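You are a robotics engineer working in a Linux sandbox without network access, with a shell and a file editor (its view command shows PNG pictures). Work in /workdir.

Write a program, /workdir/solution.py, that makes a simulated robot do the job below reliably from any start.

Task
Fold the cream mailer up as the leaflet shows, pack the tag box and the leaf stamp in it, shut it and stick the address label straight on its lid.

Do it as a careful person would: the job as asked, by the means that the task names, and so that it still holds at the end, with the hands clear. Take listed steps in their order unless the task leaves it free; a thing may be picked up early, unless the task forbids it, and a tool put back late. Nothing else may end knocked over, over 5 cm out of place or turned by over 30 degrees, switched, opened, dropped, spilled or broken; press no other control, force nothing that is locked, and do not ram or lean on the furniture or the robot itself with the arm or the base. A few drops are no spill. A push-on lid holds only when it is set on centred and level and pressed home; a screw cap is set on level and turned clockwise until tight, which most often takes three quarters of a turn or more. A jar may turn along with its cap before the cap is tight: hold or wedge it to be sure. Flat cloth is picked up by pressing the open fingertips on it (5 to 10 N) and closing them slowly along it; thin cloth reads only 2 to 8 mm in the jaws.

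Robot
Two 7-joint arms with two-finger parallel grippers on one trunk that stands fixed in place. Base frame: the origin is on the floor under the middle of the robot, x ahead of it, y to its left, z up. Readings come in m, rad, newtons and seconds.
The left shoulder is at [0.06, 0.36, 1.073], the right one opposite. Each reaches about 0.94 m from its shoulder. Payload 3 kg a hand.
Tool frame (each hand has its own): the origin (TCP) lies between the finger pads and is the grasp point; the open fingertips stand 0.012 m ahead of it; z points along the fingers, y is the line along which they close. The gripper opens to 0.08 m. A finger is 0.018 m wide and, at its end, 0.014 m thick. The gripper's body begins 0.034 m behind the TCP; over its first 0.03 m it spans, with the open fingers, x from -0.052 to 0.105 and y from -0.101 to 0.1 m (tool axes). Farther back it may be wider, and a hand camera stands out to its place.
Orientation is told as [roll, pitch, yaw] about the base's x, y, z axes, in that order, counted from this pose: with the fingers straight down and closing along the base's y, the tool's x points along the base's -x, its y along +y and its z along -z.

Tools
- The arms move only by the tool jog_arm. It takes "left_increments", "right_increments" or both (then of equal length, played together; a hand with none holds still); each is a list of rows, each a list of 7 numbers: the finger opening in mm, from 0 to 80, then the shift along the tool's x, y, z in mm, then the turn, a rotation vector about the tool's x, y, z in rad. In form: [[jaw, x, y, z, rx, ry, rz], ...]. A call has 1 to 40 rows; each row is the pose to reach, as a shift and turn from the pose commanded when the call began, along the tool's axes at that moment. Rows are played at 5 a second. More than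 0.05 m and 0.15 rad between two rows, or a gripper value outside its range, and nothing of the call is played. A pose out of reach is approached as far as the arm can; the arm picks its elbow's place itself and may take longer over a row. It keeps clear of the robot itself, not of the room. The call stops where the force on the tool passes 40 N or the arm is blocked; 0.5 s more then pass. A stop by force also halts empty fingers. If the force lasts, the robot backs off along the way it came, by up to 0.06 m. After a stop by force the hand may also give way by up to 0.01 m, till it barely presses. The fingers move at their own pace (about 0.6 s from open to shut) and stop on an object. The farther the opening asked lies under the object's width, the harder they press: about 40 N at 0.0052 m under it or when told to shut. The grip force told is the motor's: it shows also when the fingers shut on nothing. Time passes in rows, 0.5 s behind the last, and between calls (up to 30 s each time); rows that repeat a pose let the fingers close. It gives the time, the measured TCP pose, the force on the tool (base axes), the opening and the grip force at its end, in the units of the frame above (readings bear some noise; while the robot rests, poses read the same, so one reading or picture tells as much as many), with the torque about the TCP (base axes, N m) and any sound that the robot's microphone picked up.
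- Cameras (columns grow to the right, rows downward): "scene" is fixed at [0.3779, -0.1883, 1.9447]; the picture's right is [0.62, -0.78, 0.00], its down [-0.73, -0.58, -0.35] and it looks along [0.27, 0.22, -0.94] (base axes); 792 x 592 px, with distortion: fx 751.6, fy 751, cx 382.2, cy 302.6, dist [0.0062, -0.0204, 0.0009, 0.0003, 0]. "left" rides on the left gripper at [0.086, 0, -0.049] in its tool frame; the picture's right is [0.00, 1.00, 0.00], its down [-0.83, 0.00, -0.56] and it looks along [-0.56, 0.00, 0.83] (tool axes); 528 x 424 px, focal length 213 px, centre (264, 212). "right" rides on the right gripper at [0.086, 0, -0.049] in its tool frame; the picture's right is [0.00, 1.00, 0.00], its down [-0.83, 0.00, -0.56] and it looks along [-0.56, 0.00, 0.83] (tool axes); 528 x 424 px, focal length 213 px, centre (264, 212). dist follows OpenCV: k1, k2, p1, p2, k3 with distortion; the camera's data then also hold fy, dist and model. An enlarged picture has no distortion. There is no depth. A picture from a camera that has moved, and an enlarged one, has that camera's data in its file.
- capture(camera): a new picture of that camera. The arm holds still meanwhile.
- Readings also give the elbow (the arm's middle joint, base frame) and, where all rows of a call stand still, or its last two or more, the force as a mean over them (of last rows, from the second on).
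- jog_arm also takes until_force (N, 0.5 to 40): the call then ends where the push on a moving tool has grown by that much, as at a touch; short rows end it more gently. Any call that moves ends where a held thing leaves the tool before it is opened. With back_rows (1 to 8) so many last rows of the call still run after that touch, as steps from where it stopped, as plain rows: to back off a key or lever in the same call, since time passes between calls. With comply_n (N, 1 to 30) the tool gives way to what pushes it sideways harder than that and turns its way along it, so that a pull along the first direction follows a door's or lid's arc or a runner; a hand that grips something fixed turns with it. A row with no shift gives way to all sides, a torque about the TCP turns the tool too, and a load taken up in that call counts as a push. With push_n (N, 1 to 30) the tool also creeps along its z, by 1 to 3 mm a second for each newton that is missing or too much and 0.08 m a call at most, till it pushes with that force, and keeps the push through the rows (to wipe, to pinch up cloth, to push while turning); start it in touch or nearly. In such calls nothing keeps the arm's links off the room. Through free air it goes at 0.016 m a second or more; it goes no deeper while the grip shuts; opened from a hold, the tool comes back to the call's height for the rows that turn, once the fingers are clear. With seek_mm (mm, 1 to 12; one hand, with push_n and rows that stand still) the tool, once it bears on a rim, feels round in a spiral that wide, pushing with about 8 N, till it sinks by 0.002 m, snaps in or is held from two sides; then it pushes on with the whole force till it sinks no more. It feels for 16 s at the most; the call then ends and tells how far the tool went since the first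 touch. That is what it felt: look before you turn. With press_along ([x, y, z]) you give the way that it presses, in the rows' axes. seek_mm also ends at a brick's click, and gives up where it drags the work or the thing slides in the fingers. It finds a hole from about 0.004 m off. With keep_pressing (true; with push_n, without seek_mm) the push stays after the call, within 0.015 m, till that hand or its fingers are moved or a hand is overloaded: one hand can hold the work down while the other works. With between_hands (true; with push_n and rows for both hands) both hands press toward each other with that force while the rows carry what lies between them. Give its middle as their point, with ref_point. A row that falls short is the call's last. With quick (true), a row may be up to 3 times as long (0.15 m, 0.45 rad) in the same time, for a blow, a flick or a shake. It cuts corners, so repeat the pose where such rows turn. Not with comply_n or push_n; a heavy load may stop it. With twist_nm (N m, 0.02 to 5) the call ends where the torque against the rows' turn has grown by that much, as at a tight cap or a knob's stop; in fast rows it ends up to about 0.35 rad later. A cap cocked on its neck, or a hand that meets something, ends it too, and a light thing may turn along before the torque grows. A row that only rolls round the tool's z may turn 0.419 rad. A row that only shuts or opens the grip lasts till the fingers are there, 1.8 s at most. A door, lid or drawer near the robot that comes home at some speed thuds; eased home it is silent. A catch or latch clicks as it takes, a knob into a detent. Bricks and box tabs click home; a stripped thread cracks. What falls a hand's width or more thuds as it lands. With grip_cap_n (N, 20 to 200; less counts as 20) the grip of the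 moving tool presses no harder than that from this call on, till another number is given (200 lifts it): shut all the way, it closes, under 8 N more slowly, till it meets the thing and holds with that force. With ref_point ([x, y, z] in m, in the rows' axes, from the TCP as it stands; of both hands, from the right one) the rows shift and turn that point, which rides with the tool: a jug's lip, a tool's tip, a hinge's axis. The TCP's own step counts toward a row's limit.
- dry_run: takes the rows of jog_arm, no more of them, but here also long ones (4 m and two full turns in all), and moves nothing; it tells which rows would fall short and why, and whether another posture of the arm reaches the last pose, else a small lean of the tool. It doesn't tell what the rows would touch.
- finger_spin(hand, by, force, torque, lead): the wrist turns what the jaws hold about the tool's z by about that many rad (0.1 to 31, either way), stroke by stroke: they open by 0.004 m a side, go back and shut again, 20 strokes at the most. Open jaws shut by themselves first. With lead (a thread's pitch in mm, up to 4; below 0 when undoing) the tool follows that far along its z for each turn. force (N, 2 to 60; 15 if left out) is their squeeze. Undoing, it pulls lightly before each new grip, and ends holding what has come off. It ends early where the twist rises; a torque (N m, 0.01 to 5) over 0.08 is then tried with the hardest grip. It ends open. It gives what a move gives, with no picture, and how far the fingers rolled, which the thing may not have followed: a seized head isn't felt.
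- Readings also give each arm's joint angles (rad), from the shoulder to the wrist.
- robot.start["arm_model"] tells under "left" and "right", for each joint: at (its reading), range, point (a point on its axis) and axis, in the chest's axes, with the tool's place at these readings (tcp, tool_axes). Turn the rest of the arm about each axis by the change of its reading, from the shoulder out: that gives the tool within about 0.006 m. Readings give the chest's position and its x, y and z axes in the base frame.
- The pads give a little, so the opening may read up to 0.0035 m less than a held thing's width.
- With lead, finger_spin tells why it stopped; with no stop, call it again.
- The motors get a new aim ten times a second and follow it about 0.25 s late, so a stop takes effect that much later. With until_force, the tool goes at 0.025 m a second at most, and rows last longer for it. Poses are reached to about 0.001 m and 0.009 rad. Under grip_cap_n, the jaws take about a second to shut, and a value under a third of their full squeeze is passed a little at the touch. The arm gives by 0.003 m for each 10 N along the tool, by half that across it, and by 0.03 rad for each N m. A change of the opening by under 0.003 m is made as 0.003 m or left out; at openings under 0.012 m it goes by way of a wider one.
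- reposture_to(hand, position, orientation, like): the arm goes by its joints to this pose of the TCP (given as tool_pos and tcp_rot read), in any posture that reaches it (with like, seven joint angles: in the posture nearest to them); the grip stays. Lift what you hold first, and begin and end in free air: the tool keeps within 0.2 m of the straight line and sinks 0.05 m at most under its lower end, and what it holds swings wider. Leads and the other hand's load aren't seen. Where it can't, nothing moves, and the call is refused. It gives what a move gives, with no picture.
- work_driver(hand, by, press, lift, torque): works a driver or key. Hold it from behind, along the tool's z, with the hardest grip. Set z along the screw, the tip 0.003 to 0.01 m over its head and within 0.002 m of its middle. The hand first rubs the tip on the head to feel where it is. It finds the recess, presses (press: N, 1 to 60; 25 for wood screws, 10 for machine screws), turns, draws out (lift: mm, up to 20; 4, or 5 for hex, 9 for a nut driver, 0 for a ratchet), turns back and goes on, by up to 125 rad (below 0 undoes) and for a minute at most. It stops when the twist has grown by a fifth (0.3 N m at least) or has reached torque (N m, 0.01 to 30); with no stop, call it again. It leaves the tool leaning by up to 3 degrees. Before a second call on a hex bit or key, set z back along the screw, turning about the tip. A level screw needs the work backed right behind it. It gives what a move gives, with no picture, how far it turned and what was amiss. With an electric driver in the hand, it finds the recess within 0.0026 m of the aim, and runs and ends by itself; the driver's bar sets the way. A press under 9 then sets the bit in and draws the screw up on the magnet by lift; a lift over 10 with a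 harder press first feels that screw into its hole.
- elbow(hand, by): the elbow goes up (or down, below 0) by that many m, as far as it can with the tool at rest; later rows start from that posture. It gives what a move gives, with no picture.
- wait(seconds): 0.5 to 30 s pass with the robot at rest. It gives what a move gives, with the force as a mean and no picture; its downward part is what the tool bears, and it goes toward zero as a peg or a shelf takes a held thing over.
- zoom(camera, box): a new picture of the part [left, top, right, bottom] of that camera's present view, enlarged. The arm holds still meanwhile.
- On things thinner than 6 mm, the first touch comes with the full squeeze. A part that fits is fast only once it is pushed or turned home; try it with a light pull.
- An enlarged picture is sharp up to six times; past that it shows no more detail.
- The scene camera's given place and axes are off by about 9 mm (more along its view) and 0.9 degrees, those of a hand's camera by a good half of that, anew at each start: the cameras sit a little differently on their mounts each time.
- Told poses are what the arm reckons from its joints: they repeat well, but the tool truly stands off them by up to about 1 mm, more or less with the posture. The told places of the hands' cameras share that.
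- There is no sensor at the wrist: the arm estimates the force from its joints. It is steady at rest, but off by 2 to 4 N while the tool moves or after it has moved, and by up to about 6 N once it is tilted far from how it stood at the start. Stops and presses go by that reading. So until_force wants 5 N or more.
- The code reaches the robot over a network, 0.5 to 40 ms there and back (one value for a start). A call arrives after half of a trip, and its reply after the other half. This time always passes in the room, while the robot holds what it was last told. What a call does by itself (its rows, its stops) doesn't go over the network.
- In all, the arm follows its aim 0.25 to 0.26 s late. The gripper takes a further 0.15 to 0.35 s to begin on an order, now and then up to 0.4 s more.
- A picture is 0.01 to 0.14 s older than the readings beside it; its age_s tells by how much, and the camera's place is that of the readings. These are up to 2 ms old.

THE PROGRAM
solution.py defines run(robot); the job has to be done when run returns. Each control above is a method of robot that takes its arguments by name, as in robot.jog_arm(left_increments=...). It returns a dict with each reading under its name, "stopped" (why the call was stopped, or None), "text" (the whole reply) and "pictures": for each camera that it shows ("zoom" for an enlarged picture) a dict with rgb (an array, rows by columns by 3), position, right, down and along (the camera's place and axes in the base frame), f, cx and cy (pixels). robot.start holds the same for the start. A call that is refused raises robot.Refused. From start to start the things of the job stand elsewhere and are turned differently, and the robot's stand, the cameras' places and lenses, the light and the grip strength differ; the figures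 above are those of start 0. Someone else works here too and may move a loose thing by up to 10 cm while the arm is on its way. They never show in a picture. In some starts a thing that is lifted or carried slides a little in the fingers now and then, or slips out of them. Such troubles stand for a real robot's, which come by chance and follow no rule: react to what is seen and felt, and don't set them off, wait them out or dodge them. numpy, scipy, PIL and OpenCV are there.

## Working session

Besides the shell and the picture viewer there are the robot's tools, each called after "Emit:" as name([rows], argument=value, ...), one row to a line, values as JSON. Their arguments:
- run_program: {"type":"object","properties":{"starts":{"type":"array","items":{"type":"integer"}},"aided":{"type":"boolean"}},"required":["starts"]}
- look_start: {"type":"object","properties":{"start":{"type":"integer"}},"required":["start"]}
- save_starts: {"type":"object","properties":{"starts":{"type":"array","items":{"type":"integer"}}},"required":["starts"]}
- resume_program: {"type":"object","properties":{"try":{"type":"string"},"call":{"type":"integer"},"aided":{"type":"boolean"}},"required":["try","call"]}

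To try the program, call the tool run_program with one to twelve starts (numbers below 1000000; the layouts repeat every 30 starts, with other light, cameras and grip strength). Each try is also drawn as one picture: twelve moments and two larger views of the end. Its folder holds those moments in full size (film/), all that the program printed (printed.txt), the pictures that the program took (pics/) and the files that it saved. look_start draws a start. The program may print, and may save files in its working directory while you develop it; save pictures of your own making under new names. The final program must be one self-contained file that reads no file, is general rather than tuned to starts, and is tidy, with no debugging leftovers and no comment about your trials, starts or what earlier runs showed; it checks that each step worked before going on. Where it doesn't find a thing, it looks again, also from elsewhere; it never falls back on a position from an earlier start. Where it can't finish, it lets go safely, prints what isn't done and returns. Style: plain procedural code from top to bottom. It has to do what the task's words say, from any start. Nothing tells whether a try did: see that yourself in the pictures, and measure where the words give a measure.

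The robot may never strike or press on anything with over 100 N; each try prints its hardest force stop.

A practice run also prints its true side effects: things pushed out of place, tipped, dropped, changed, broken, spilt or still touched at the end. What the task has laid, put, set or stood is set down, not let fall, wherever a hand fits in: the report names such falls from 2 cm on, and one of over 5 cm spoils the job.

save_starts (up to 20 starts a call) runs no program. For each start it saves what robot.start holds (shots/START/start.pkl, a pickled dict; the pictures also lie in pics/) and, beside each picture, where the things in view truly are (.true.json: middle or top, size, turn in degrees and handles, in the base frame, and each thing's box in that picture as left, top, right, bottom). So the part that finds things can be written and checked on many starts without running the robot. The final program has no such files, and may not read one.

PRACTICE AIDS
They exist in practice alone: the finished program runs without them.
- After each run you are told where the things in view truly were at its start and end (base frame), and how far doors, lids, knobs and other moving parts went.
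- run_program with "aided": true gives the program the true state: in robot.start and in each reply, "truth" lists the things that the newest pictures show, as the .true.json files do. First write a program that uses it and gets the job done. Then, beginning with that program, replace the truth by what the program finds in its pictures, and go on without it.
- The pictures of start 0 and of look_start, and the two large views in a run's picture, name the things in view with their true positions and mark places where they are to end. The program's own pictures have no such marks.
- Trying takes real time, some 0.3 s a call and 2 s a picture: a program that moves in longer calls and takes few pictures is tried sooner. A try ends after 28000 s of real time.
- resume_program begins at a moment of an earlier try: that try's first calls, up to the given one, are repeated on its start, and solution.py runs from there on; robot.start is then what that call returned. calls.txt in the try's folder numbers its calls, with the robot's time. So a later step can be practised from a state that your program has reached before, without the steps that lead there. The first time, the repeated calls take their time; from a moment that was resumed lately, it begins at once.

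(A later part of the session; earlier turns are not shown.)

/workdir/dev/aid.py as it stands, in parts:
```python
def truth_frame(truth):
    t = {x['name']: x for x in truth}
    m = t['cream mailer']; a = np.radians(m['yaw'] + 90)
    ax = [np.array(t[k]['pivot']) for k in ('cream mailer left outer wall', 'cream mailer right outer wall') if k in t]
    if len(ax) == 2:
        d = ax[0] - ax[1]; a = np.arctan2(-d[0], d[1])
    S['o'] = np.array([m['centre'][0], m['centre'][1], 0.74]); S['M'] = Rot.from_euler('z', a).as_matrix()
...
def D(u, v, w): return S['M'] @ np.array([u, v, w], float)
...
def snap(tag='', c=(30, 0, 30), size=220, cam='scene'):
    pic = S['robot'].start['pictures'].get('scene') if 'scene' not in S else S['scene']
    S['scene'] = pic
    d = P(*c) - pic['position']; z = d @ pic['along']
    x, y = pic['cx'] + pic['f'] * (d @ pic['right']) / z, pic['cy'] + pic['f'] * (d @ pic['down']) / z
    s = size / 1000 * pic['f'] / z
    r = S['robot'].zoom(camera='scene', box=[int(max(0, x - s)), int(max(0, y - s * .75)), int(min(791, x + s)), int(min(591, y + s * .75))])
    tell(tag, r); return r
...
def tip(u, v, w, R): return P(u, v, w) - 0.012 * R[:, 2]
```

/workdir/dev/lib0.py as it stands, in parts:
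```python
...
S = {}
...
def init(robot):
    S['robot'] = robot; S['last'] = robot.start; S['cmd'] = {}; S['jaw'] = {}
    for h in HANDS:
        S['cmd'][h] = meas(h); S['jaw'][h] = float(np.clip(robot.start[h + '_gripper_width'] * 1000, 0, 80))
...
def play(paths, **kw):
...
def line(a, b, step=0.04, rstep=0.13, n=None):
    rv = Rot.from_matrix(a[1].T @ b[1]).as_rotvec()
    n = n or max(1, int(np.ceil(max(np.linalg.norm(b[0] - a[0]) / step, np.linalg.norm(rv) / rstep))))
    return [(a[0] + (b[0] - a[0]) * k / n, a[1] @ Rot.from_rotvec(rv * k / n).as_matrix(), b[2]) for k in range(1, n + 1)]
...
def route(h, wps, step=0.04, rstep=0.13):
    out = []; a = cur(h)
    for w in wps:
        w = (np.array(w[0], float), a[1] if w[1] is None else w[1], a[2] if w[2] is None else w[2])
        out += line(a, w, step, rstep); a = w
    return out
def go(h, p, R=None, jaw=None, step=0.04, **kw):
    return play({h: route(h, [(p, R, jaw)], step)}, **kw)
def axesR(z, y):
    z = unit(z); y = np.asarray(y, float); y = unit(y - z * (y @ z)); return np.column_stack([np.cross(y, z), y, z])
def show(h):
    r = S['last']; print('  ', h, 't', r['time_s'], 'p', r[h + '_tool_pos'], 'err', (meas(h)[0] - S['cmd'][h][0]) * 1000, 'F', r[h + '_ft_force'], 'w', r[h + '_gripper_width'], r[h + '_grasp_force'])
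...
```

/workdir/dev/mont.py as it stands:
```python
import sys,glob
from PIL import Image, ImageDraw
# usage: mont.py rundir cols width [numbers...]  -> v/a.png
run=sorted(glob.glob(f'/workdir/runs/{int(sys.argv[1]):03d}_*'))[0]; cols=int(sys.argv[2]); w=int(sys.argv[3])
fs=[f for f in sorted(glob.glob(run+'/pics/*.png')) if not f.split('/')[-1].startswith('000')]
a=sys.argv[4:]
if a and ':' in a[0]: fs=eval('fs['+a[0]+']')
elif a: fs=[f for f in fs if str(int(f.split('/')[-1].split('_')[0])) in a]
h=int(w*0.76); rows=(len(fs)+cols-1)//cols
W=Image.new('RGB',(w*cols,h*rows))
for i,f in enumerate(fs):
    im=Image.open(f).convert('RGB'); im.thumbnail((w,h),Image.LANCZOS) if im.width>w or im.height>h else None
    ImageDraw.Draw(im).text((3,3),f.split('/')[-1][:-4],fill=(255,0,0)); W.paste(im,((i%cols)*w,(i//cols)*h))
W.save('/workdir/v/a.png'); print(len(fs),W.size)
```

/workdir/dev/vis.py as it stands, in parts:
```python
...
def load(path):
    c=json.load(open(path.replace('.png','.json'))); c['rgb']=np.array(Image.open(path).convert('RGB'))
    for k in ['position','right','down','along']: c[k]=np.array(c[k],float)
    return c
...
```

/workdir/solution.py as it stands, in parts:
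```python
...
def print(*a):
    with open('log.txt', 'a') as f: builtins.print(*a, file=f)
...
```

```bash
cd /workdir
python3 -c "
import json,glob,pickle,numpy as np
for s in range(30):
    T={}
    for f in glob.glob(f'shots/{s}/pics/*.true.json'):
        for t in json.load(open(f))['things']: T[t['name']]=t
    st=pickle.load(open(f'shots/{s}/start.pkl','rb'))
    def g(n): 
        t=T.get(n); return '%.3f %.3f %4.0f'%(t['centre'][0],t['centre'][1],t.get('yaw',0)) if t else '-'*17
    print(s,'M',g('cream mailer'),'|B',g('brown project board'),'|T',g('tag box'),'|S',g('leaf stamp'),'|L',g('address label'),'| chest',st['chest position'][2], [n for n in T if 'mailer' not in n and n not in ('brown project board','tag box','leaf stamp','address label','label feeder')][:0])
"; cat runs/014_start11/solution.py | sed -n '/^def run/,$p'
```

```text
0 M 0.639 0.223  -91 |B ----------------- |T 0.802 -0.265  175 |S 0.811 -0.166   89 |L 0.676 -0.203   85 | chest 1.0731 []
1 M 0.600 0.258 -109 |B ----------------- |T 0.619 -0.143    2 |S 0.622 -0.243  -84 |L 0.751 -0.189  -88 | chest 1.073 []
2 M 0.508 0.133  -90 |B 0.544 -0.283  -85 |T 0.445 -0.241    5 |S 0.454 -0.341  -81 |L 0.580 -0.279  -85 | chest 1.073 []
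3 M 0.480 0.143 -106 |B 0.578 -0.286  -96 |T 0.489 -0.227   -6 |S 0.479 -0.326  -92 |L 0.614 -0.289  -96 | chest 1.0731 []
4 M 0.596 0.200 -109 |B 0.705 -0.228  -94 |T 0.614 -0.172   -4 |S 0.606 -0.271  -90 |L 0.741 -0.231  -94 | chest 1.073 []
5 M 0.521 0.138  -85 |B 0.607 -0.296  -91 |T 0.514 -0.243   -1 |S 0.511 -0.343  -87 |L 0.643 -0.296  -91 | chest 1.0732 []
6 M 0.583 0.132  -89 |B ----------------- |T 0.490 -0.222    0 |S 0.490 -0.322  -86 |L 0.621 -0.271  -90 | chest 1.073 []
7 M 0.600 0.258  -99 |B 0.735 -0.131  -88 |T 0.639 -0.084    2 |S 0.642 -0.184  -84 |L 0.771 -0.130  -88 | chest 1.0731 []
8 M 0.572 0.272 -104 |B 0.655 -0.125  -92 |T 0.562 -0.073   -2 |S 0.559 -0.173  -88 |L 0.691 -0.126  -92 | chest 1.0729 []
9 M 0.507 0.199  -75 |B 0.611 -0.224  -88 |T 0.514 -0.177    2 |S 0.517 -0.277  -84 |L 0.647 -0.223  -88 | chest 1.0731 []
10 M 0.611 0.179  -96 |B 0.664 -0.228  -90 |T 0.568 -0.179    0 |S 0.569 -0.279  -86 |L 0.700 -0.228  -90 | chest 1.073 []
11 M 0.541 0.250  -91 |B 0.599 -0.190  -89 |T 0.503 -0.142    1 |S 0.505 -0.242  -85 |L 0.635 -0.189  -89 | chest 1.073 []
12 M 0.486 0.166 -100 |B 0.621 -0.233  -87 |T 0.523 -0.189    3 |S 0.529 -0.289  -83 |L 0.657 -0.231  -87 | chest 1.0731 []
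13 M 0.559 0.347  -98 |B 0.586 -0.087  -95 |T 0.496 -0.030   -5 |S 0.488 -0.130  -91 |L 0.622 -0.090  -95 | chest 1.0732 []
14 M 0.563 0.238  -90 |B 0.600 -0.175  -88 |T 0.503 -0.128    2 |S 0.506 -0.228  -84 |L 0.636 -0.173  -88 | chest 1.0729 []
15 M 0.546 0.131 -100 |B ----------------- |T 0.500 -0.218   -4 |S 0.494 -0.318  -90 |L 0.628 -0.276  -94 | chest 1.0731 []
16 M 0.573 0.319  -91 |B 0.703 -0.085  -92 |T 0.610 -0.032   -2 |S 0.606 -0.132  -88 |L 0.738 -0.087  -92 | chest 1.073 []
17 M 0.658 0.192  -64 |B 0.727 -0.229  -89 |T 0.632 -0.180    1 |S 0.633 -0.280  -85 |L 0.763 -0.229  -89 | chest 1.0732 []
18 M 0.547 0.300  -82 |B ----------------- |T 0.533 -0.093    0 |S 0.532 -0.193  -86 |L 0.664 -0.144  -90 | chest 1.073 []
19 M 0.565 0.262  -87 |B 0.663 -0.140  -94 |T 0.571 -0.084   -4 |S 0.565 -0.184  -90 |L 0.699 -0.142  -94 | chest 1.0728 []
20 M 0.526 0.169  -95 |B 0.597 -0.222  -90 |T 0.502 -0.172    0 |S 0.502 -0.272  -86 |L 0.633 -0.222  -90 | chest 1.0732 []
21 M 0.585 0.201  -90 |B 0.642 -0.221  -92 |T 0.548 -0.168   -2 |S 0.545 -0.268  -88 |L 0.678 -0.222  -92 | chest 1.0731 []
22 M 0.516 0.194 -103 |B 0.602 -0.227  -94 |T 0.510 -0.171   -4 |S 0.504 -0.271  -90 |L 0.638 -0.230  -94 | chest 1.0729 []
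23 M 0.526 0.196  -67 |B ----------------- |T 0.491 -0.200   -1 |S 0.489 -0.300  -87 |L 0.621 -0.252  -91 | chest 1.073 []
24 M 0.622 0.266  -86 |B 0.696 -0.141  -86 |T 0.597 -0.099    4 |S 0.605 -0.198  -82 |L 0.731 -0.138  -86 | chest 1.0731 []
25 M 0.505 0.295 -106 |B 0.587 -0.139  -88 |T 0.490 -0.092    2 |S 0.493 -0.192  -84 |L 0.623 -0.138  -88 | chest 1.073 []
26 M 0.454 0.276  -77 |B 0.609 -0.117  -90 |T 0.515 -0.066    0 |S 0.514 -0.166  -86 |L 0.645 -0.117  -90 | chest 1.0728 []
27 M 0.481 0.222  -84 |B 0.547 -0.197  -91 |T 0.453 -0.145   -1 |S 0.451 -0.245  -87 |L 0.583 -0.198  -91 | chest 1.0731 []
28 M 0.579 0.137 -100 |B 0.637 -0.282  -85 |T 0.538 -0.241    5 |S 0.547 -0.340  -81 |L 0.673 -0.279  -85 | chest 1.073 []
29 M 0.652 0.299  -60 |B 0.705 -0.133  -94 |T 0.614 -0.077   -4 |S 0.607 -0.176  -90 |L 0.741 -0.136  -94 | chest 1.0731 []
def run(robot):
    init(robot); truth_frame(robot.start['truth'])
    a=np.radians(22)
    RL=axesR(D(0,-np.sin(a),-np.cos(a)), D(1,0,0))
    RR=axesR(D(0,0,-1), D(0,1,0))
    r=play({'left':route('left',[(tip(-10,50,150,RL),RL,0),(tip(-10,50,15,RL),RL,0)]),'right':route('right',[(tip(0,-240,200,RR),RR,0),(tip(0,-240,15,RR),RR,0)])})
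    go('left',tip(-10,50,-2,RL),step=0.004); show('left')
    go('right',tip(0,-240,0.5,RR),step=0.004); show('right')
    def pose(v,w,t=0):  # leading corner at v,w
        R=Rot.from_rotvec(D(1,0,0)*np.radians(t)).as_matrix()@RR; return (tip(0,v,w,R)-R[:,1]*0.014,R,0)
    def sn(t): snap(t,(0,-130,30),150)
    def arc(a,pre=3): a=np.radians(a); return -159-(58-pre)*np.cos(a)+0.9*np.sin(a)*-1, 1.4-0.9*np.cos(a)+(58-pre)*np.sin(a)
    play({'right':route('right',[pose(*arc(0))],step=0.003)}); show('right')
    play({'right':[pose(*arc(a)) for a in np.linspace(0,30,9)[1:]]}); show('right'); sn('a30')
    play({'right':[pose(*arc(a)) for a in np.linspace(30,60,7)[1:]]}); show('right'); sn('a60')
    play({'right':[pose(*arc(a)) for a in np.linspace(60,75,5)[1:]]}); show('right'); sn('a75')
    play({'right':route('right',[pose(-175,70),pose(-230,70)],step=0.02)}); sn('rel')
    play({'right':route('right',[pose(-230,25,15),pose(-185,25,15),pose(-160,45,20),pose(-120,45,20)],step=0.005)}); show('right'); sn('v120')
    play({'right':route('right',[pose(-95,45,20)],step=0.005)}); show('right'); sn('v95')
    play({'right':route('right',[pose(-200,45,20)],step=0.01)}); sn('rel')
    robot.wait(seconds=10); sn('rel10')
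    for v,w in [(-80,45),(-65,35)]:
        play({'right':route('right',[pose(-95,45,20),pose(v,w,20)],step=0.01)}); show('right'); sn(f'v{v}')
        play({'right':route('right',[pose(-95,45,20),pose(-200,45,20)],step=0.01)}); sn('rel')
    robot.wait(seconds=10); sn('rel10')
    robot.wait(seconds=30); sn('rel40')
```

```bash
cd /workdir; cat dev/lib0.py dev/aid.py > solution.py; cat >> solution.py <<'E'
def heard(r): print([l for l in r['text'].split('\n') if ':' not in l or 'sound' in l or 'heard' in l or 'click' in l])
def run(robot):
    init(robot); truth_frame(robot.start['truth'])
    s=1; W='left'; H='right'
    a=np.radians(25)
    RH=axesR(D(0,s*np.sin(a),-np.cos(a)), D(-s,0,0))
    print('holder cam dir', RH[:,0])
    RR=axesR(D(0,0,-1), D(0,1,0))
    def Rt(t): return Rot.from_rotvec(D(-s,0,0)*np.radians(t)).as_matrix()@RR
    def pose(v,w,t=0,jaw=0,off=14):  # v outward; tip point at inward tool offset
        R=Rt(t); return (tip(0,s*v,w,R)+s*R[:,1]*off/1000,R,jaw)
    def sn(t): snap(t,(0,s*110,50),150)
    play({H:route(H,[(tip(-10,-s*75,150,RH),RH,0),(tip(-10,-s*75,15,RH),RH,0)]),W:route(W,[pose(226,200),pose(226,15)])})
    go(H,tip(-10,-s*75,-2,RH),step=0.004); show(H)
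    play({W:route(W,[pose(226,0.5)],step=0.004)}); show(W)
    def arc(a,pre=3): a=np.radians(a); return 159+(58-pre)*np.cos(a)+0.9*np.sin(a), 1.4-0.9*np.cos(a)+(58-pre)*np.sin(a)
    play({W:route(W,[pose(*arc(0))],step=0.003)}); show(W)
    play({W:[pose(*arc(a)) for a in list(np.linspace(0,30,9)[1:])+list(np.linspace(30,75,10)[1:])]}); show(W); sn('a75')
    robot.wait(seconds=6)
    play({W:route(W,[pose(175,70),pose(215,90)],step=0.02)}); sn('rel')
    def inl(r,jaw): a=np.radians(60); return pose(159+r*np.cos(a),2+r*np.sin(a),25,jaw,0)
    play({W:route(W,[inl(85,70),inl(85,70),inl(36,70)],step=0.02)}); show(W); sn('over')
    play({W:[inl(36,0)]*2}); show(W); sn('grip')
    def chain(a,b,jaw=0):
        A=np.radians([a,(a+b)/2,b]); L=np.array([59,7,36]); return pose(93+L@np.cos(A),1.4+L@np.sin(A),90-b,jaw,0)
    play({W:[chain(90*k,65+25*k) for k in np.linspace(0,1,14)[1:]]}); show(W); sn('up')
    robot.wait(seconds=6)
    p=chain(90,90,50)
    play({W:[p]*3+line(p,pose(120,140,0,50,0),0.02)}); sn('rel')
    play({W:route(W,[pose(190,135,0,70,49),pose(190,88,0,70,49),pose(95,105,0,70,49)],step=0.02)}); show(W); sn('push')
    def arc(a,r,jaw,off): a=np.radians(a); return pose(90-r*np.sin(a)+3*np.cos(a),60+r*np.cos(a)+3*np.sin(a),0,jaw,off)
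    play({W:[arc(a,45+a/90*7,70,49) for a in np.linspace(0,90,10)[1:]]}); show(W); sn('a90')
    def jw(a): return float(np.clip(38*np.sin(np.radians(a))+3*abs(np.cos(np.radians(a)))+6,0,70))
    play({W:[arc(a,38,jw(a)+(135-a)*.4,(jw(a)+(135-a)*.4)/2) for a in np.linspace(90,135,7)[1:]]}); show(W); sn('a135')
    r=play({W:[arc(a,38,jw(a),jw(a)/2) for a in np.linspace(135,165,7)[1:]]}); show(W); sn('a165'); heard(r)
    r=play({W:[pose(90,24,0,8,0)]*4}); show(W); sn('pinch'); heard(r)
    r=play({W:[pose(90,24,0,0,0)]*4}); show(W); sn('pinch'); heard(r)
    play({W:[pose(90,24,0,30,0)]*3}); sn('open')
    play({W:route(W,[pose(90,120,0,30,0),pose(200,120,0,30,0)],step=0.02)}); sn('off')
E
```

```text
(no output)
```

Emit:
run_program(starts=[2], aided=true)

```text
start 2: the program ran to its end; ended at 54 s after 34 calls; force stops 0; side effects: order box is still touched; picture: runs/019_start2/film.png
truly, at the start (base frame, m): cream mailer middle [0.508, 0.133, 0.741], turned -90.0 degrees; tag box middle [0.445, -0.241, 0.757], turned 5.0 degrees; cream mailer inside top [0.512, 0.133, 0.743], turned -90.0 degrees; leaf stamp middle [0.454, -0.341, 0.758], turned -81.0 degrees; address label middle [0.58, -0.279, 0.824], turned -85.0 degrees; label feeder middle [0.63, -0.275, 0.786], turned -85.0 degrees; brown project board middle [0.544, -0.283, 0.744], turned -85.0 degrees; cream mailer right outer wall middle [0.508, 0.01, 0.741], turned to -0.0 degrees (shut 90.0, open 0.0); cream mailer back wall middle [0.597, 0.132, 0.741], turned to -0.0 degrees (shut 90.0, open 0.0); cream mailer front wall middle [0.42, 0.133, 0.741], turned to 0.0 degrees (shut 90.0, open 0.0); cream mailer right wall top middle [0.508, -0.023, 0.741], turned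 to 0.0 degrees (shut 90.0, open 0.0); cream mailer right back ear middle [0.595, 0.016, 0.741], turned to 0.0 degrees (shut 90.0, open 0.0); cream mailer right front ear middle [0.421, 0.017, 0.741], turned to -0.0 degrees (shut 90.0, open 0.0); cream mailer right inner wall middle [0.508, -0.055, 0.741], turned to 0.0 degrees (shut 90.0, open 0.0); cream mailer left outer wall middle [0.509, 0.256, 0.741], turned to -0.0 degrees (shut 90.0, open 0.0); cream mailer lid middle [0.684, 0.132, 0.741], turned to -0.0 degrees (shut 90.0, open 0.0)
truly, at the end (base frame, m): cream mailer middle [0.509, 0.133, 0.741], turned -90.0 degrees; tag box middle [0.445, -0.241, 0.757], turned 5.0 degrees; cream mailer inside top [0.513, 0.133, 0.743], turned -90.0 degrees; address label middle [0.58, -0.279, 0.824], turned -85.0 degrees; cream mailer right outer wall middle [0.51, 0.01, 0.742], turned to 0.6 degrees (shut 90.0, open 0.0); cream mailer right wall top middle [0.51, -0.022, 0.742], turned to -0.0 degrees (shut 90.0, open 0.0); cream mailer right front ear middle [0.422, 0.017, 0.742], turned to 1.4 degrees (shut 90.0, open 0.0); cream mailer right back ear middle [0.597, 0.017, 0.742], turned to 1.4 degrees (shut 90.0, open 0.0); cream mailer left wall top middle [0.509, 0.262, 0.793], turned to 10.8 degrees (shut 90.0, open 0.0); cream mailer right inner wall middle [0.51, -0.055, 0.743], turned to -0.0 degrees (shut 90.0, open 0.0); cream mailer front wall middle [0.421, 0.133, 0.742], turned to 0.0 degrees (shut 90.0, open 0.0); cream mailer left inner wall middle [0.509, 0.237, 0.808], turned to 89.8 degrees (shut 90.0, open 0.0); cream mailer back wall middle [0.598, 0.134, 0.742], turned to 0.0 degrees (shut 90.0, open 0.0); cream mailer left outer wall middle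 [0.509, 0.244, 0.766], turned to 54.8 degrees (shut 90.0, open 0.0); cream mailer left front ear middle [0.422, 0.249, 0.742], turned to 0.1 degrees (shut 90.0, open 0.0); cream mailer left back ear middle [0.597, 0.25, 0.742], turned to 0.1 degrees (shut 90.0, open 0.0)
truly, parts that move: cream mailer right outer wall turns from 90 (shut) to 0 (open) degrees: -0 at the start, -0 to 1.9 on the way, 0.6 at the end; cream mailer back wall turns from 90 (shut) to 0 (open) degrees: -0 at the start, -0 to -0 on the way, 0 at the end; cream mailer front wall turns from 90 (shut) to 0 (open) degrees: 0 at the start, 0 to 0 on the way, 0 at the end; cream mailer right wall top turns from 90 (shut) to 0 (open) degrees: 0 at the start, 0 to 0 on the way, -0 at the end; cream mailer right back ear turns from 90 (shut) to 0 (open) degrees: 0 at the start, 0 to 1.4 on the way, 1.4 at the end; cream mailer right front ear turns from 90 (shut) to 0 (open) degrees: -0 at the start, -0 to 1.4 on the way, 1.4 at the end; cream mailer right inner wall turns from 90 (shut) to 0 (open) degrees: 0 at the start, 0 to 0 on the way, -0 at the end; cream mailer left outer wall turns from 90 (shut) to 0 (open) degrees: -0 at the start, -0.1 to 101.4 on the way, 54.8 at the end
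```

```bash
cd /workdir; cat runs/019*/log.txt; python3 dev/mont.py 19 4 400
```

```text
holder cam dir [-0.     -0.9063 -0.4226]
   right t 5.5 p [0.4987, 0.053, 0.7574] err [0.7    0.0714 8.5243] F [-3.7, -2.4, 20.6] w 0.0 31.1
   left t 6.8 p [0.5076, 0.3729, 0.7529] err [-0.4 -0.1  0.4] F [0.6, 1.4, 2.6] w 0.0 30.4
   left t 8.3 p [0.5079, 0.3621, 0.7533] err [-0.1  1.1  0.8] F [0.7, 5.0, 1.0] w 0.0 29.7
   left t 12.2 p [0.5077, 0.3221, 0.8094] err [-0.3     0.9956  3.107 ] F [-2.4, 5.3, 6.6] w 0.0 30.4
a75 base [1. 0. 1.] yaw -90.0 tilt 0 | liw 58 | row 0 | lwt 16 | rwt -0 | rfe 0 | low -0 | rbe 0 | riw -0 | fw 0 | bw 0 | lfe -0
rel base [1. 0. 1.] yaw -90.0 tilt 0 | row 0 | rwt -0 | rfe 0 | liw 32 | rbe 0 | riw -0 | fw 0 | lwt 5 | bw 0 | low -0
   left t 22.2 p [0.508, 0.3146, 0.7842] err [ 0.     -0.4714  0.1474] F [-0.7, -0.8, 0.5] w 0.0698 0.0
over base [1. 0. 1.] yaw -90.0 tilt 0 | liw 32 | row 0 | lwt 5 | low -0 | rwt -0 | rfe 0 | rbe 0 | riw -0 | fw 0 | lfe -0 | lbe -0
   left t 24.2 p [0.5073, 0.3124, 0.7844] err [-0.7    -2.6714  0.3474] F [0.1, -4.6, 0.3] w 0.0025 38.7
grip base [1. 1. 1.] yaw -90.0 tilt 0 | liw 51 | lwt 11 | row 0 | low 2 | rwt -0 | rfe 0 | rbe 0 | riw -0 | fw 0 | lfe -0 | lbe 0
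   left t 27.3 p [0.5078, 0.2265, 0.8558] err [-0.2  0.5  0.4] F [-1.0, 3.3, -0.6] w 0.0025 38.8
up base [1. 1. 4.] yaw -90.0 tilt 1 | liw -1 | row 2 | lwt 1 | rwt -0 | low 89 | rfe 1 | rbe 1 | riw -0 | fw 0 | bw -0 | lfe -0
rel base [1. 1. 1.] yaw -90.0 tilt 0 | row 1 | rwt -0 | liw 16 | rfe 1 | rbe 1 | lwt 7 | riw -0 | fw 0 | bw 0 | low 49 | lfe 0
   left t 39.3 p [0.5077, 0.277, 0.8576] err [-0.3  0.   0.6] F [0.2, 1.1, 0.0] w 0.0698 0.0
push base [1. 1. 1.] yaw -90.0 tilt 0 | row 1 | liw 21 | lwt 8 | rwt -0 | rfe 1 | low 79 | rbe 1 | riw -0 | fw 0 | bw 0 | lfe 0
   left t 41.6 p [0.5078, 0.2198, 0.8165] err [-0.2 -0.2  1.5] F [-0.2, -1.3, 5.1] w 0.0701 0.9
a90 base [1. 1. 1.] yaw -90.0 tilt 0 | lwt 20 | liw 64 | low 101 | row 1 | rwt -0 | rfe 1 | rbe 1 | riw -0 | fw 0 | lfe 0 | lbe -0
   left t 43.4 p [0.5075, 0.2112, 0.7883] err [-0.5    -0.3043  1.0487] F [0.3, 0.2, 4.6] w 0.0329 1.4
a135 base [1. 1. 1.] yaw -90.0 tilt 0 | liw 121 | lwt 17 | low 91 | row 1 | rwt -0 | rfe 1 | rbe 1 | lfe 0 | lbe -0 | riw -0 | fw 0
   left t 45.6 p [0.5075, 0.2195, 0.7768] err [-0.5    -0.1335  0.7287] F [-0.2, -0.1, 1.6] w 0.0192 1.8
a165 base [1. 1. 1.] yaw -90.0 tilt 0 | liw 147 | low 89 | lwt 15 | row 1 | rwt -0 | rfe 1 | lfe 0 | lbe -0 | rbe 1 | riw -0 | fw 0
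[]
   left t 47.5 p [0.5074, 0.223, 0.7769] err [-0.6  0.   0.9] F [1.0, 2.7, 3.0] w 0.0087 3.2
pinch base [2. 1. 1.] yaw -90.0 tilt 0 | liw 154 | low 92 | lwt 21 | row 1 | rwt -0 | rfe 1 | lfe 0 | lbe -0 | rbe 1 | riw -0 | fw 0
[]
   left t 49.5 p [0.5075, 0.2248, 0.7768] err [-0.5  1.8  0.8] F [0.6, 4.9, 5.1] w 0.0056 32.2
pinch base [1. 0. 1.] yaw -90.0 tilt 0 | liw 154 | low 91 | lwt 26 | row 1 | rwt -0 | rfe 1 | lfe 0 | lbe -0 | rbe 1 | riw -0 | fw 0
[]
open base [1. 0. 1.] yaw -90.0 tilt 0 | liw 143 | low 74 | lwt 15 | row 1 | rwt -0 | rfe 1 | lfe 0 | lbe 0 | rbe 1 | riw -0 | fw 0
off base [1. 0. 1.] yaw -90.0 tilt 0 | row 1 | rwt -0 | rfe 1 | rbe 1 | lwt 11 | riw -0 | fw 0 | liw 90 | bw 0 | low 55 | lfe 0
14 (1600, 1216)
```

View /workdir/v/a.png

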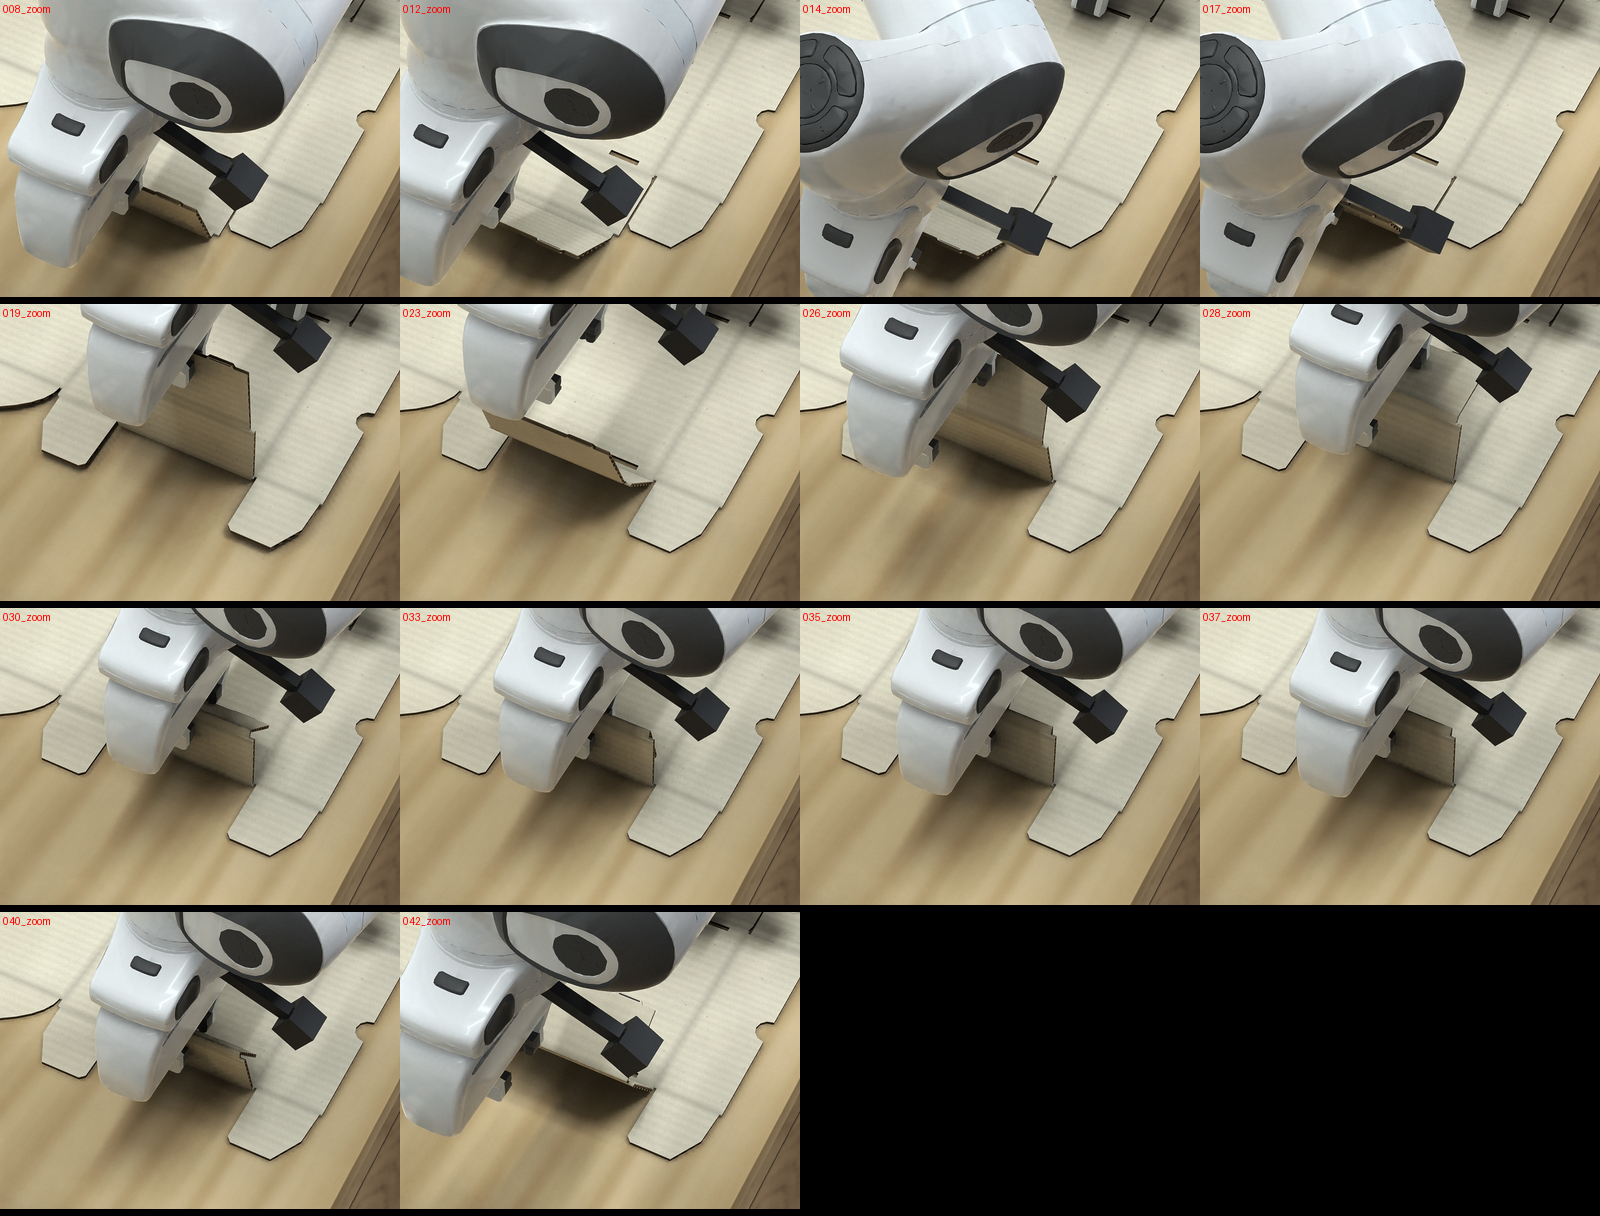

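```bash
cd /workdir; tail -n 12 runs/019*/calls.txt; cat dev/lib0.py dev/aid.py > solution.py; cat >> solution.py <<'E'
def heard(r): print([l for l in r['text'].split('\n') if ':' not in l or 'sound' in l or 'heard' in l or 'click' in l])
def run(robot):
    tr=robot.start['truth']; S['scene']=robot.capture(camera='scene')['pictures']['scene']
    robot.start=robot.wait(seconds=0.5)
    init(robot); truth_frame(tr)
    s=1; W='left'; H='right'
    RR=axesR(D(0,0,-1), D(0,1,0))
    def Rt(t): return Rot.from_rotvec(D(-s,0,0)*np.radians(t)).as_matrix()@RR
    def pose(v,w,t=0,jaw=0,off=14):  # v outward; tip point at inward tool offset
        R=Rt(t); return (tip(0,s*v,w,R)+s*R[:,1]*off/1000,R,jaw)
    def sn(t): snap(t,(0,s*90,30),110)
    for w in (24,21,18,15,12,9):
        r=play({W:route(W,[pose(89.5,w,0,13,0)],step=0.002)}); show(W); sn(f'w{w}'); heard(r)
        if r['stopped']: break
    r=play({W:route(W,[pose(89.5,w,0,9,0)]*3)}); show(W); sn(f'sq'); heard(r)
    play({W:[pose(90,24,0,30,0)]*3}); sn('open')
    play({W:route(W,[pose(90,120,0,30,0),pose(200,120,0,30,0)],step=0.02)}); sn('off')
    print(r['text'])
E
```

```text
23 43.4 s jog_arm
24 43.4 s zoom
25 45.6 s jog_arm
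26 45.7 s zoom
27 47.5 s jog_arm
28 47.5 s zoom
29 49.5 s jog_arm
30 49.5 s zoom
31 51.4 s jog_arm
32 51.4 s zoom
33 54.2 s jog_arm
34 54.2 s zoom
```

Emit:
resume_program(try="019_start2", call=26, aided=true)

```text
start 2: the program ran to its end; ended at 58 s after 20 calls; force stops 0; side effects: order box is still touched; picture: runs/020_start2/film.png
truly, at the start (base frame, m): cream mailer middle [0.508, 0.133, 0.741], turned -90.0 degrees; tag box middle [0.445, -0.241, 0.757], turned 5.0 degrees; cream mailer inside top [0.512, 0.133, 0.743], turned -90.0 degrees; leaf stamp middle [0.454, -0.341, 0.758], turned -81.0 degrees; address label middle [0.58, -0.279, 0.824], turned -85.0 degrees; label feeder middle [0.63, -0.275, 0.786], turned -85.0 degrees; brown project board middle [0.544, -0.283, 0.744], turned -85.0 degrees; cream mailer right outer wall middle [0.508, 0.01, 0.741], turned to -0.0 degrees (shut 90.0, open 0.0); cream mailer back wall middle [0.597, 0.132, 0.741], turned to -0.0 degrees (shut 90.0, open 0.0); cream mailer front wall middle [0.42, 0.133, 0.741], turned to 0.0 degrees (shut 90.0, open 0.0); cream mailer right wall top middle [0.508, -0.023, 0.741], turned to 0.0 degrees (shut 90.0, open 0.0); cream mailer right back ear middle [0.595, 0.016, 0.741], turned to 0.0 degrees (shut 90.0, open 0.0); cream mailer right front ear middle [0.421, 0.017, 0.741], turned to -0.0 degrees (shut 90.0, open 0.0); cream mailer right inner wall middle [0.508, -0.055, 0.741], turned to 0.0 degrees (shut 90.0, open 0.0); cream mailer left outer wall middle [0.509, 0.256, 0.741], turned to -0.0 degrees (shut 90.0, open 0.0); cream mailer lid middle [0.684, 0.132, 0.741], turned to -0.0 degrees (shut 90.0, open 0.0)
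truly, at the end (base frame, m): cream mailer middle [0.51, 0.131, 0.741], turned -90.0 degrees; tag box middle [0.445, -0.241, 0.757], turned 5.0 degrees; cream mailer inside top [0.514, 0.131, 0.743], turned -90.0 degrees; address label middle [0.58, -0.279, 0.824], turned -85.0 degrees; cream mailer right outer wall middle [0.509, 0.008, 0.742], turned to 0.7 degrees (shut 90.0, open 0.0); cream mailer right wall top middle [0.509, -0.025, 0.742], turned to -0.0 degrees (shut 90.0, open 0.0); cream mailer right front ear middle [0.422, 0.015, 0.742], turned to 1.3 degrees (shut 90.0, open 0.0); cream mailer right back ear middle [0.597, 0.014, 0.742], turned to 1.3 degrees (shut 90.0, open 0.0); cream mailer left wall top middle [0.51, 0.259, 0.793], turned to 9.5 degrees (shut 90.0, open 0.0); cream mailer right inner wall middle [0.509, -0.058, 0.743], turned to -0.0 degrees (shut 90.0, open 0.0); cream mailer front wall middle [0.421, 0.131, 0.742], turned to 0.1 degrees (shut 90.0, open 0.0); cream mailer left inner wall middle [0.51, 0.234, 0.807], turned to 92.4 degrees (shut 90.0, open 0.0); cream mailer back wall middle [0.598, 0.13, 0.741], turned to 0.0 degrees (shut 90.0, open 0.0); cream mailer left outer wall middle [0.51, 0.241, 0.766], turned to 54.7 degrees (shut 90.0, open 0.0); cream mailer left front ear middle [0.423, 0.247, 0.742], turned to 0.1 degrees (shut 90.0, open 0.0); cream mailer left back ear middle [0.597, 0.246, 0.742], turned to 0.1 degrees (shut 90.0, open 0.0)
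truly, parts that move: cream mailer right outer wall turns from 90 (shut) to 0 (open) degrees: -0 at the start, -0 to 1.9 on the way, 0.7 at the end; cream mailer back wall turns from 90 (shut) to 0 (open) degrees: -0 at the start, -0 to -0 on the way, 0 at the end; cream mailer front wall turns from 90 (shut) to 0 (open) degrees: 0 at the start, 0 to 0.1 on the way, 0.1 at the end; cream mailer right wall top turns from 90 (shut) to 0 (open) degrees: 0 at the start, 0 to 0 on the way, -0 at the end; cream mailer right back ear turns from 90 (shut) to 0 (open) degrees: 0 at the start, 0 to 1.4 on the way, 1.3 at the end; cream mailer right front ear turns from 90 (shut) to 0 (open) degrees: -0 at the start, -0 to 1.4 on the way, 1.3 at the end; cream mailer right inner wall turns from 90 (shut) to 0 (open) degrees: 0 at the start, 0 to 0 on the way, -0 at the end; cream mailer left outer wall turns from 90 (shut) to 0 (open) degrees: -0 at the start, -0.1 to 101.4 on the way, 54.7 at the end
```

```bash
cd /workdir; cat runs/020*/log.txt | cut -c1-220; python3 dev/mont.py 20 4 400 -8:
```

```text
   left t 47.8 p [0.5093, 0.2232, 0.7758] err [ 0.3 -0.3 -0.2] F [-2.0, -1.1, 1.0] w 0.0118 2.3
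w24 base [1. 0. 1.] yaw -90.0 tilt 0 | liw 154 | low 90 | lwt 17 | row 1 | rwt -0 | rfe 1 | lfe 0 | lbe -0 | rbe 1 | riw -0 | fw 0
[]
   left t 48.8 p [0.5095, 0.2229, 0.7736] err [ 0.5 -0.6  0.6] F [-0.7, -0.3, 3.1] w 0.0115 1.6
w21 base [1. 0. 1.] yaw -90.0 tilt 0 | low 90 | liw 154 | lwt 18 | row 1 | rwt -0 | rfe 1 | lfe 0 | lbe -0 | rbe 1 | riw -0 | fw 0
[]
   left t 49.7 p [0.5096, 0.2228, 0.7733] err [ 0.6 -0.7  3.3] F [-1.7, 0.2, 8.0] w 0.0118 2.7
w18 base [1. 0. 1.] yaw -90.0 tilt 0 | low 90 | liw 154 | lwt 17 | row 1 | rwt -0 | rfe 1 | lfe 0 | lbe 0 | rbe 1 | riw -0 | fw 0
[]
   left t 50.7 p [0.5098, 0.223, 0.7732] err [ 0.8 -0.5  6.2] F [-3.5, 0.1, 15.2] w 0.0118 2.6
w15 base [1. 0. 1.] yaw -90.0 tilt 0 | low 90 | liw 154 | lwt 18 | row 1 | rwt -0 | rfe 1 | lfe 0 | lbe 0 | rbe 1 | riw -0 | fw 0
[]
   left t 51.6 p [0.5099, 0.2227, 0.7731] err [ 0.9 -0.8  9.1] F [-6.5, 0.9, 22.8] w 0.0118 2.8
w12 base [1. 0. 1.] yaw -90.0 tilt 0 | low 90 | liw 154 | lwt 17 | row 1 | rwt -0 | rfe 1 | lfe 0 | lbe 0 | rbe 1 | riw -0 | fw 0
[]
   left t 52.6 p [0.5098, 0.2228, 0.7731] err [ 0.8 -0.7 12.1] F [-9.1, 1.4, 30.2] w 0.0118 3.0
w9 base [1. 0. 1.] yaw -90.0 tilt 0 | low 90 | liw 154 | lwt 17 | row 1 | rwt -0 | rfe 1 | lfe 0 | lbe 0 | rbe 1 | riw -0 | fw 0
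[]
  stopped: stopped in row 1 (left hand): the held thing left the tool; the commanded pose is now the measured one
   left t 53.9 p [0.5106, 0.2242, 0.7731] err [0. 0. 0.] F [-1.0, -1.2, 3.9] w 0.0065 16.1
sq base [ 1. -3.  1.] yaw -90.0 tilt 0 | low 86 | liw 154 | lwt 26 | row 0 | rwt -0 | rfe 1 | lfe 0 | lbe 0 | rbe 1 | riw -0 | fw 0
[]
open base [ 1. -3.  2.] yaw -90.0 tilt 0 | liw 147 | low 70 | lwt 14 | row 0 | rwt -0 | rfe 1 | lfe 0 | lbe 0 | rbe 1 | riw -0 | fw 0
off base [ 1. -3.  1.] yaw -90.0 tilt 0 | row 1 | rwt -0 | rfe 1 | rbe 1 | lwt 10 | riw -0 | fw 0 | liw 92 | bw 0 | low 55 | lfe 0
time_s: 53.9
left_tool_pos: [0.5106, 0.2242, 0.7731]
left_tcp_rot: [0.005, -0.01, -0.002]
left_ft_force: [-1.0, -1.2, 3.9]
left_mean force: [-8.89, 2.07, 30.14]
left_torque: [-0.05, 0.02, 0.04]
left_gripper_width: 0.0065
left_grasp_force: 16.1
left_joint angles: [0.436, 0.417, -0.113, 2.466, 0.154, 0.255, 0.183]
left_elbow: [0.2479, 0.2831, 1.3288]
right_tool_pos: [0.5011, 0.0536, 0.7579]
right_tcp_rot: [-0.009, -0.436, 1.574]
right_ft_force: [3.4, 1.6, 1.8]
right_mean force: [1.35, 1.47, 17.92]
right_torque: [-0.08, 0.25, 0.12]
right_gripper_width: 0.0
right_grasp_force: 30.2
right_joint angles: [0.281, 0.738, 0.469, 2.114, 0.471, 0.094, -1.438]
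right_elbow: [0.306, -0.2501, 1.2569]
left joints allow a turn about the tool's z of: [4.712, -1.92]
chest position: [-0.0, 0.0, 1.073]
chest axes: [[1.0, 0.0, 0.0002], [0.0, 1.0, 0.0], [-0.0002, 0.0, 1.0]]
stopped in row 1 (left hand): the held thing left the tool; the commanded pose is now the measured one
8 (1600, 608)
```

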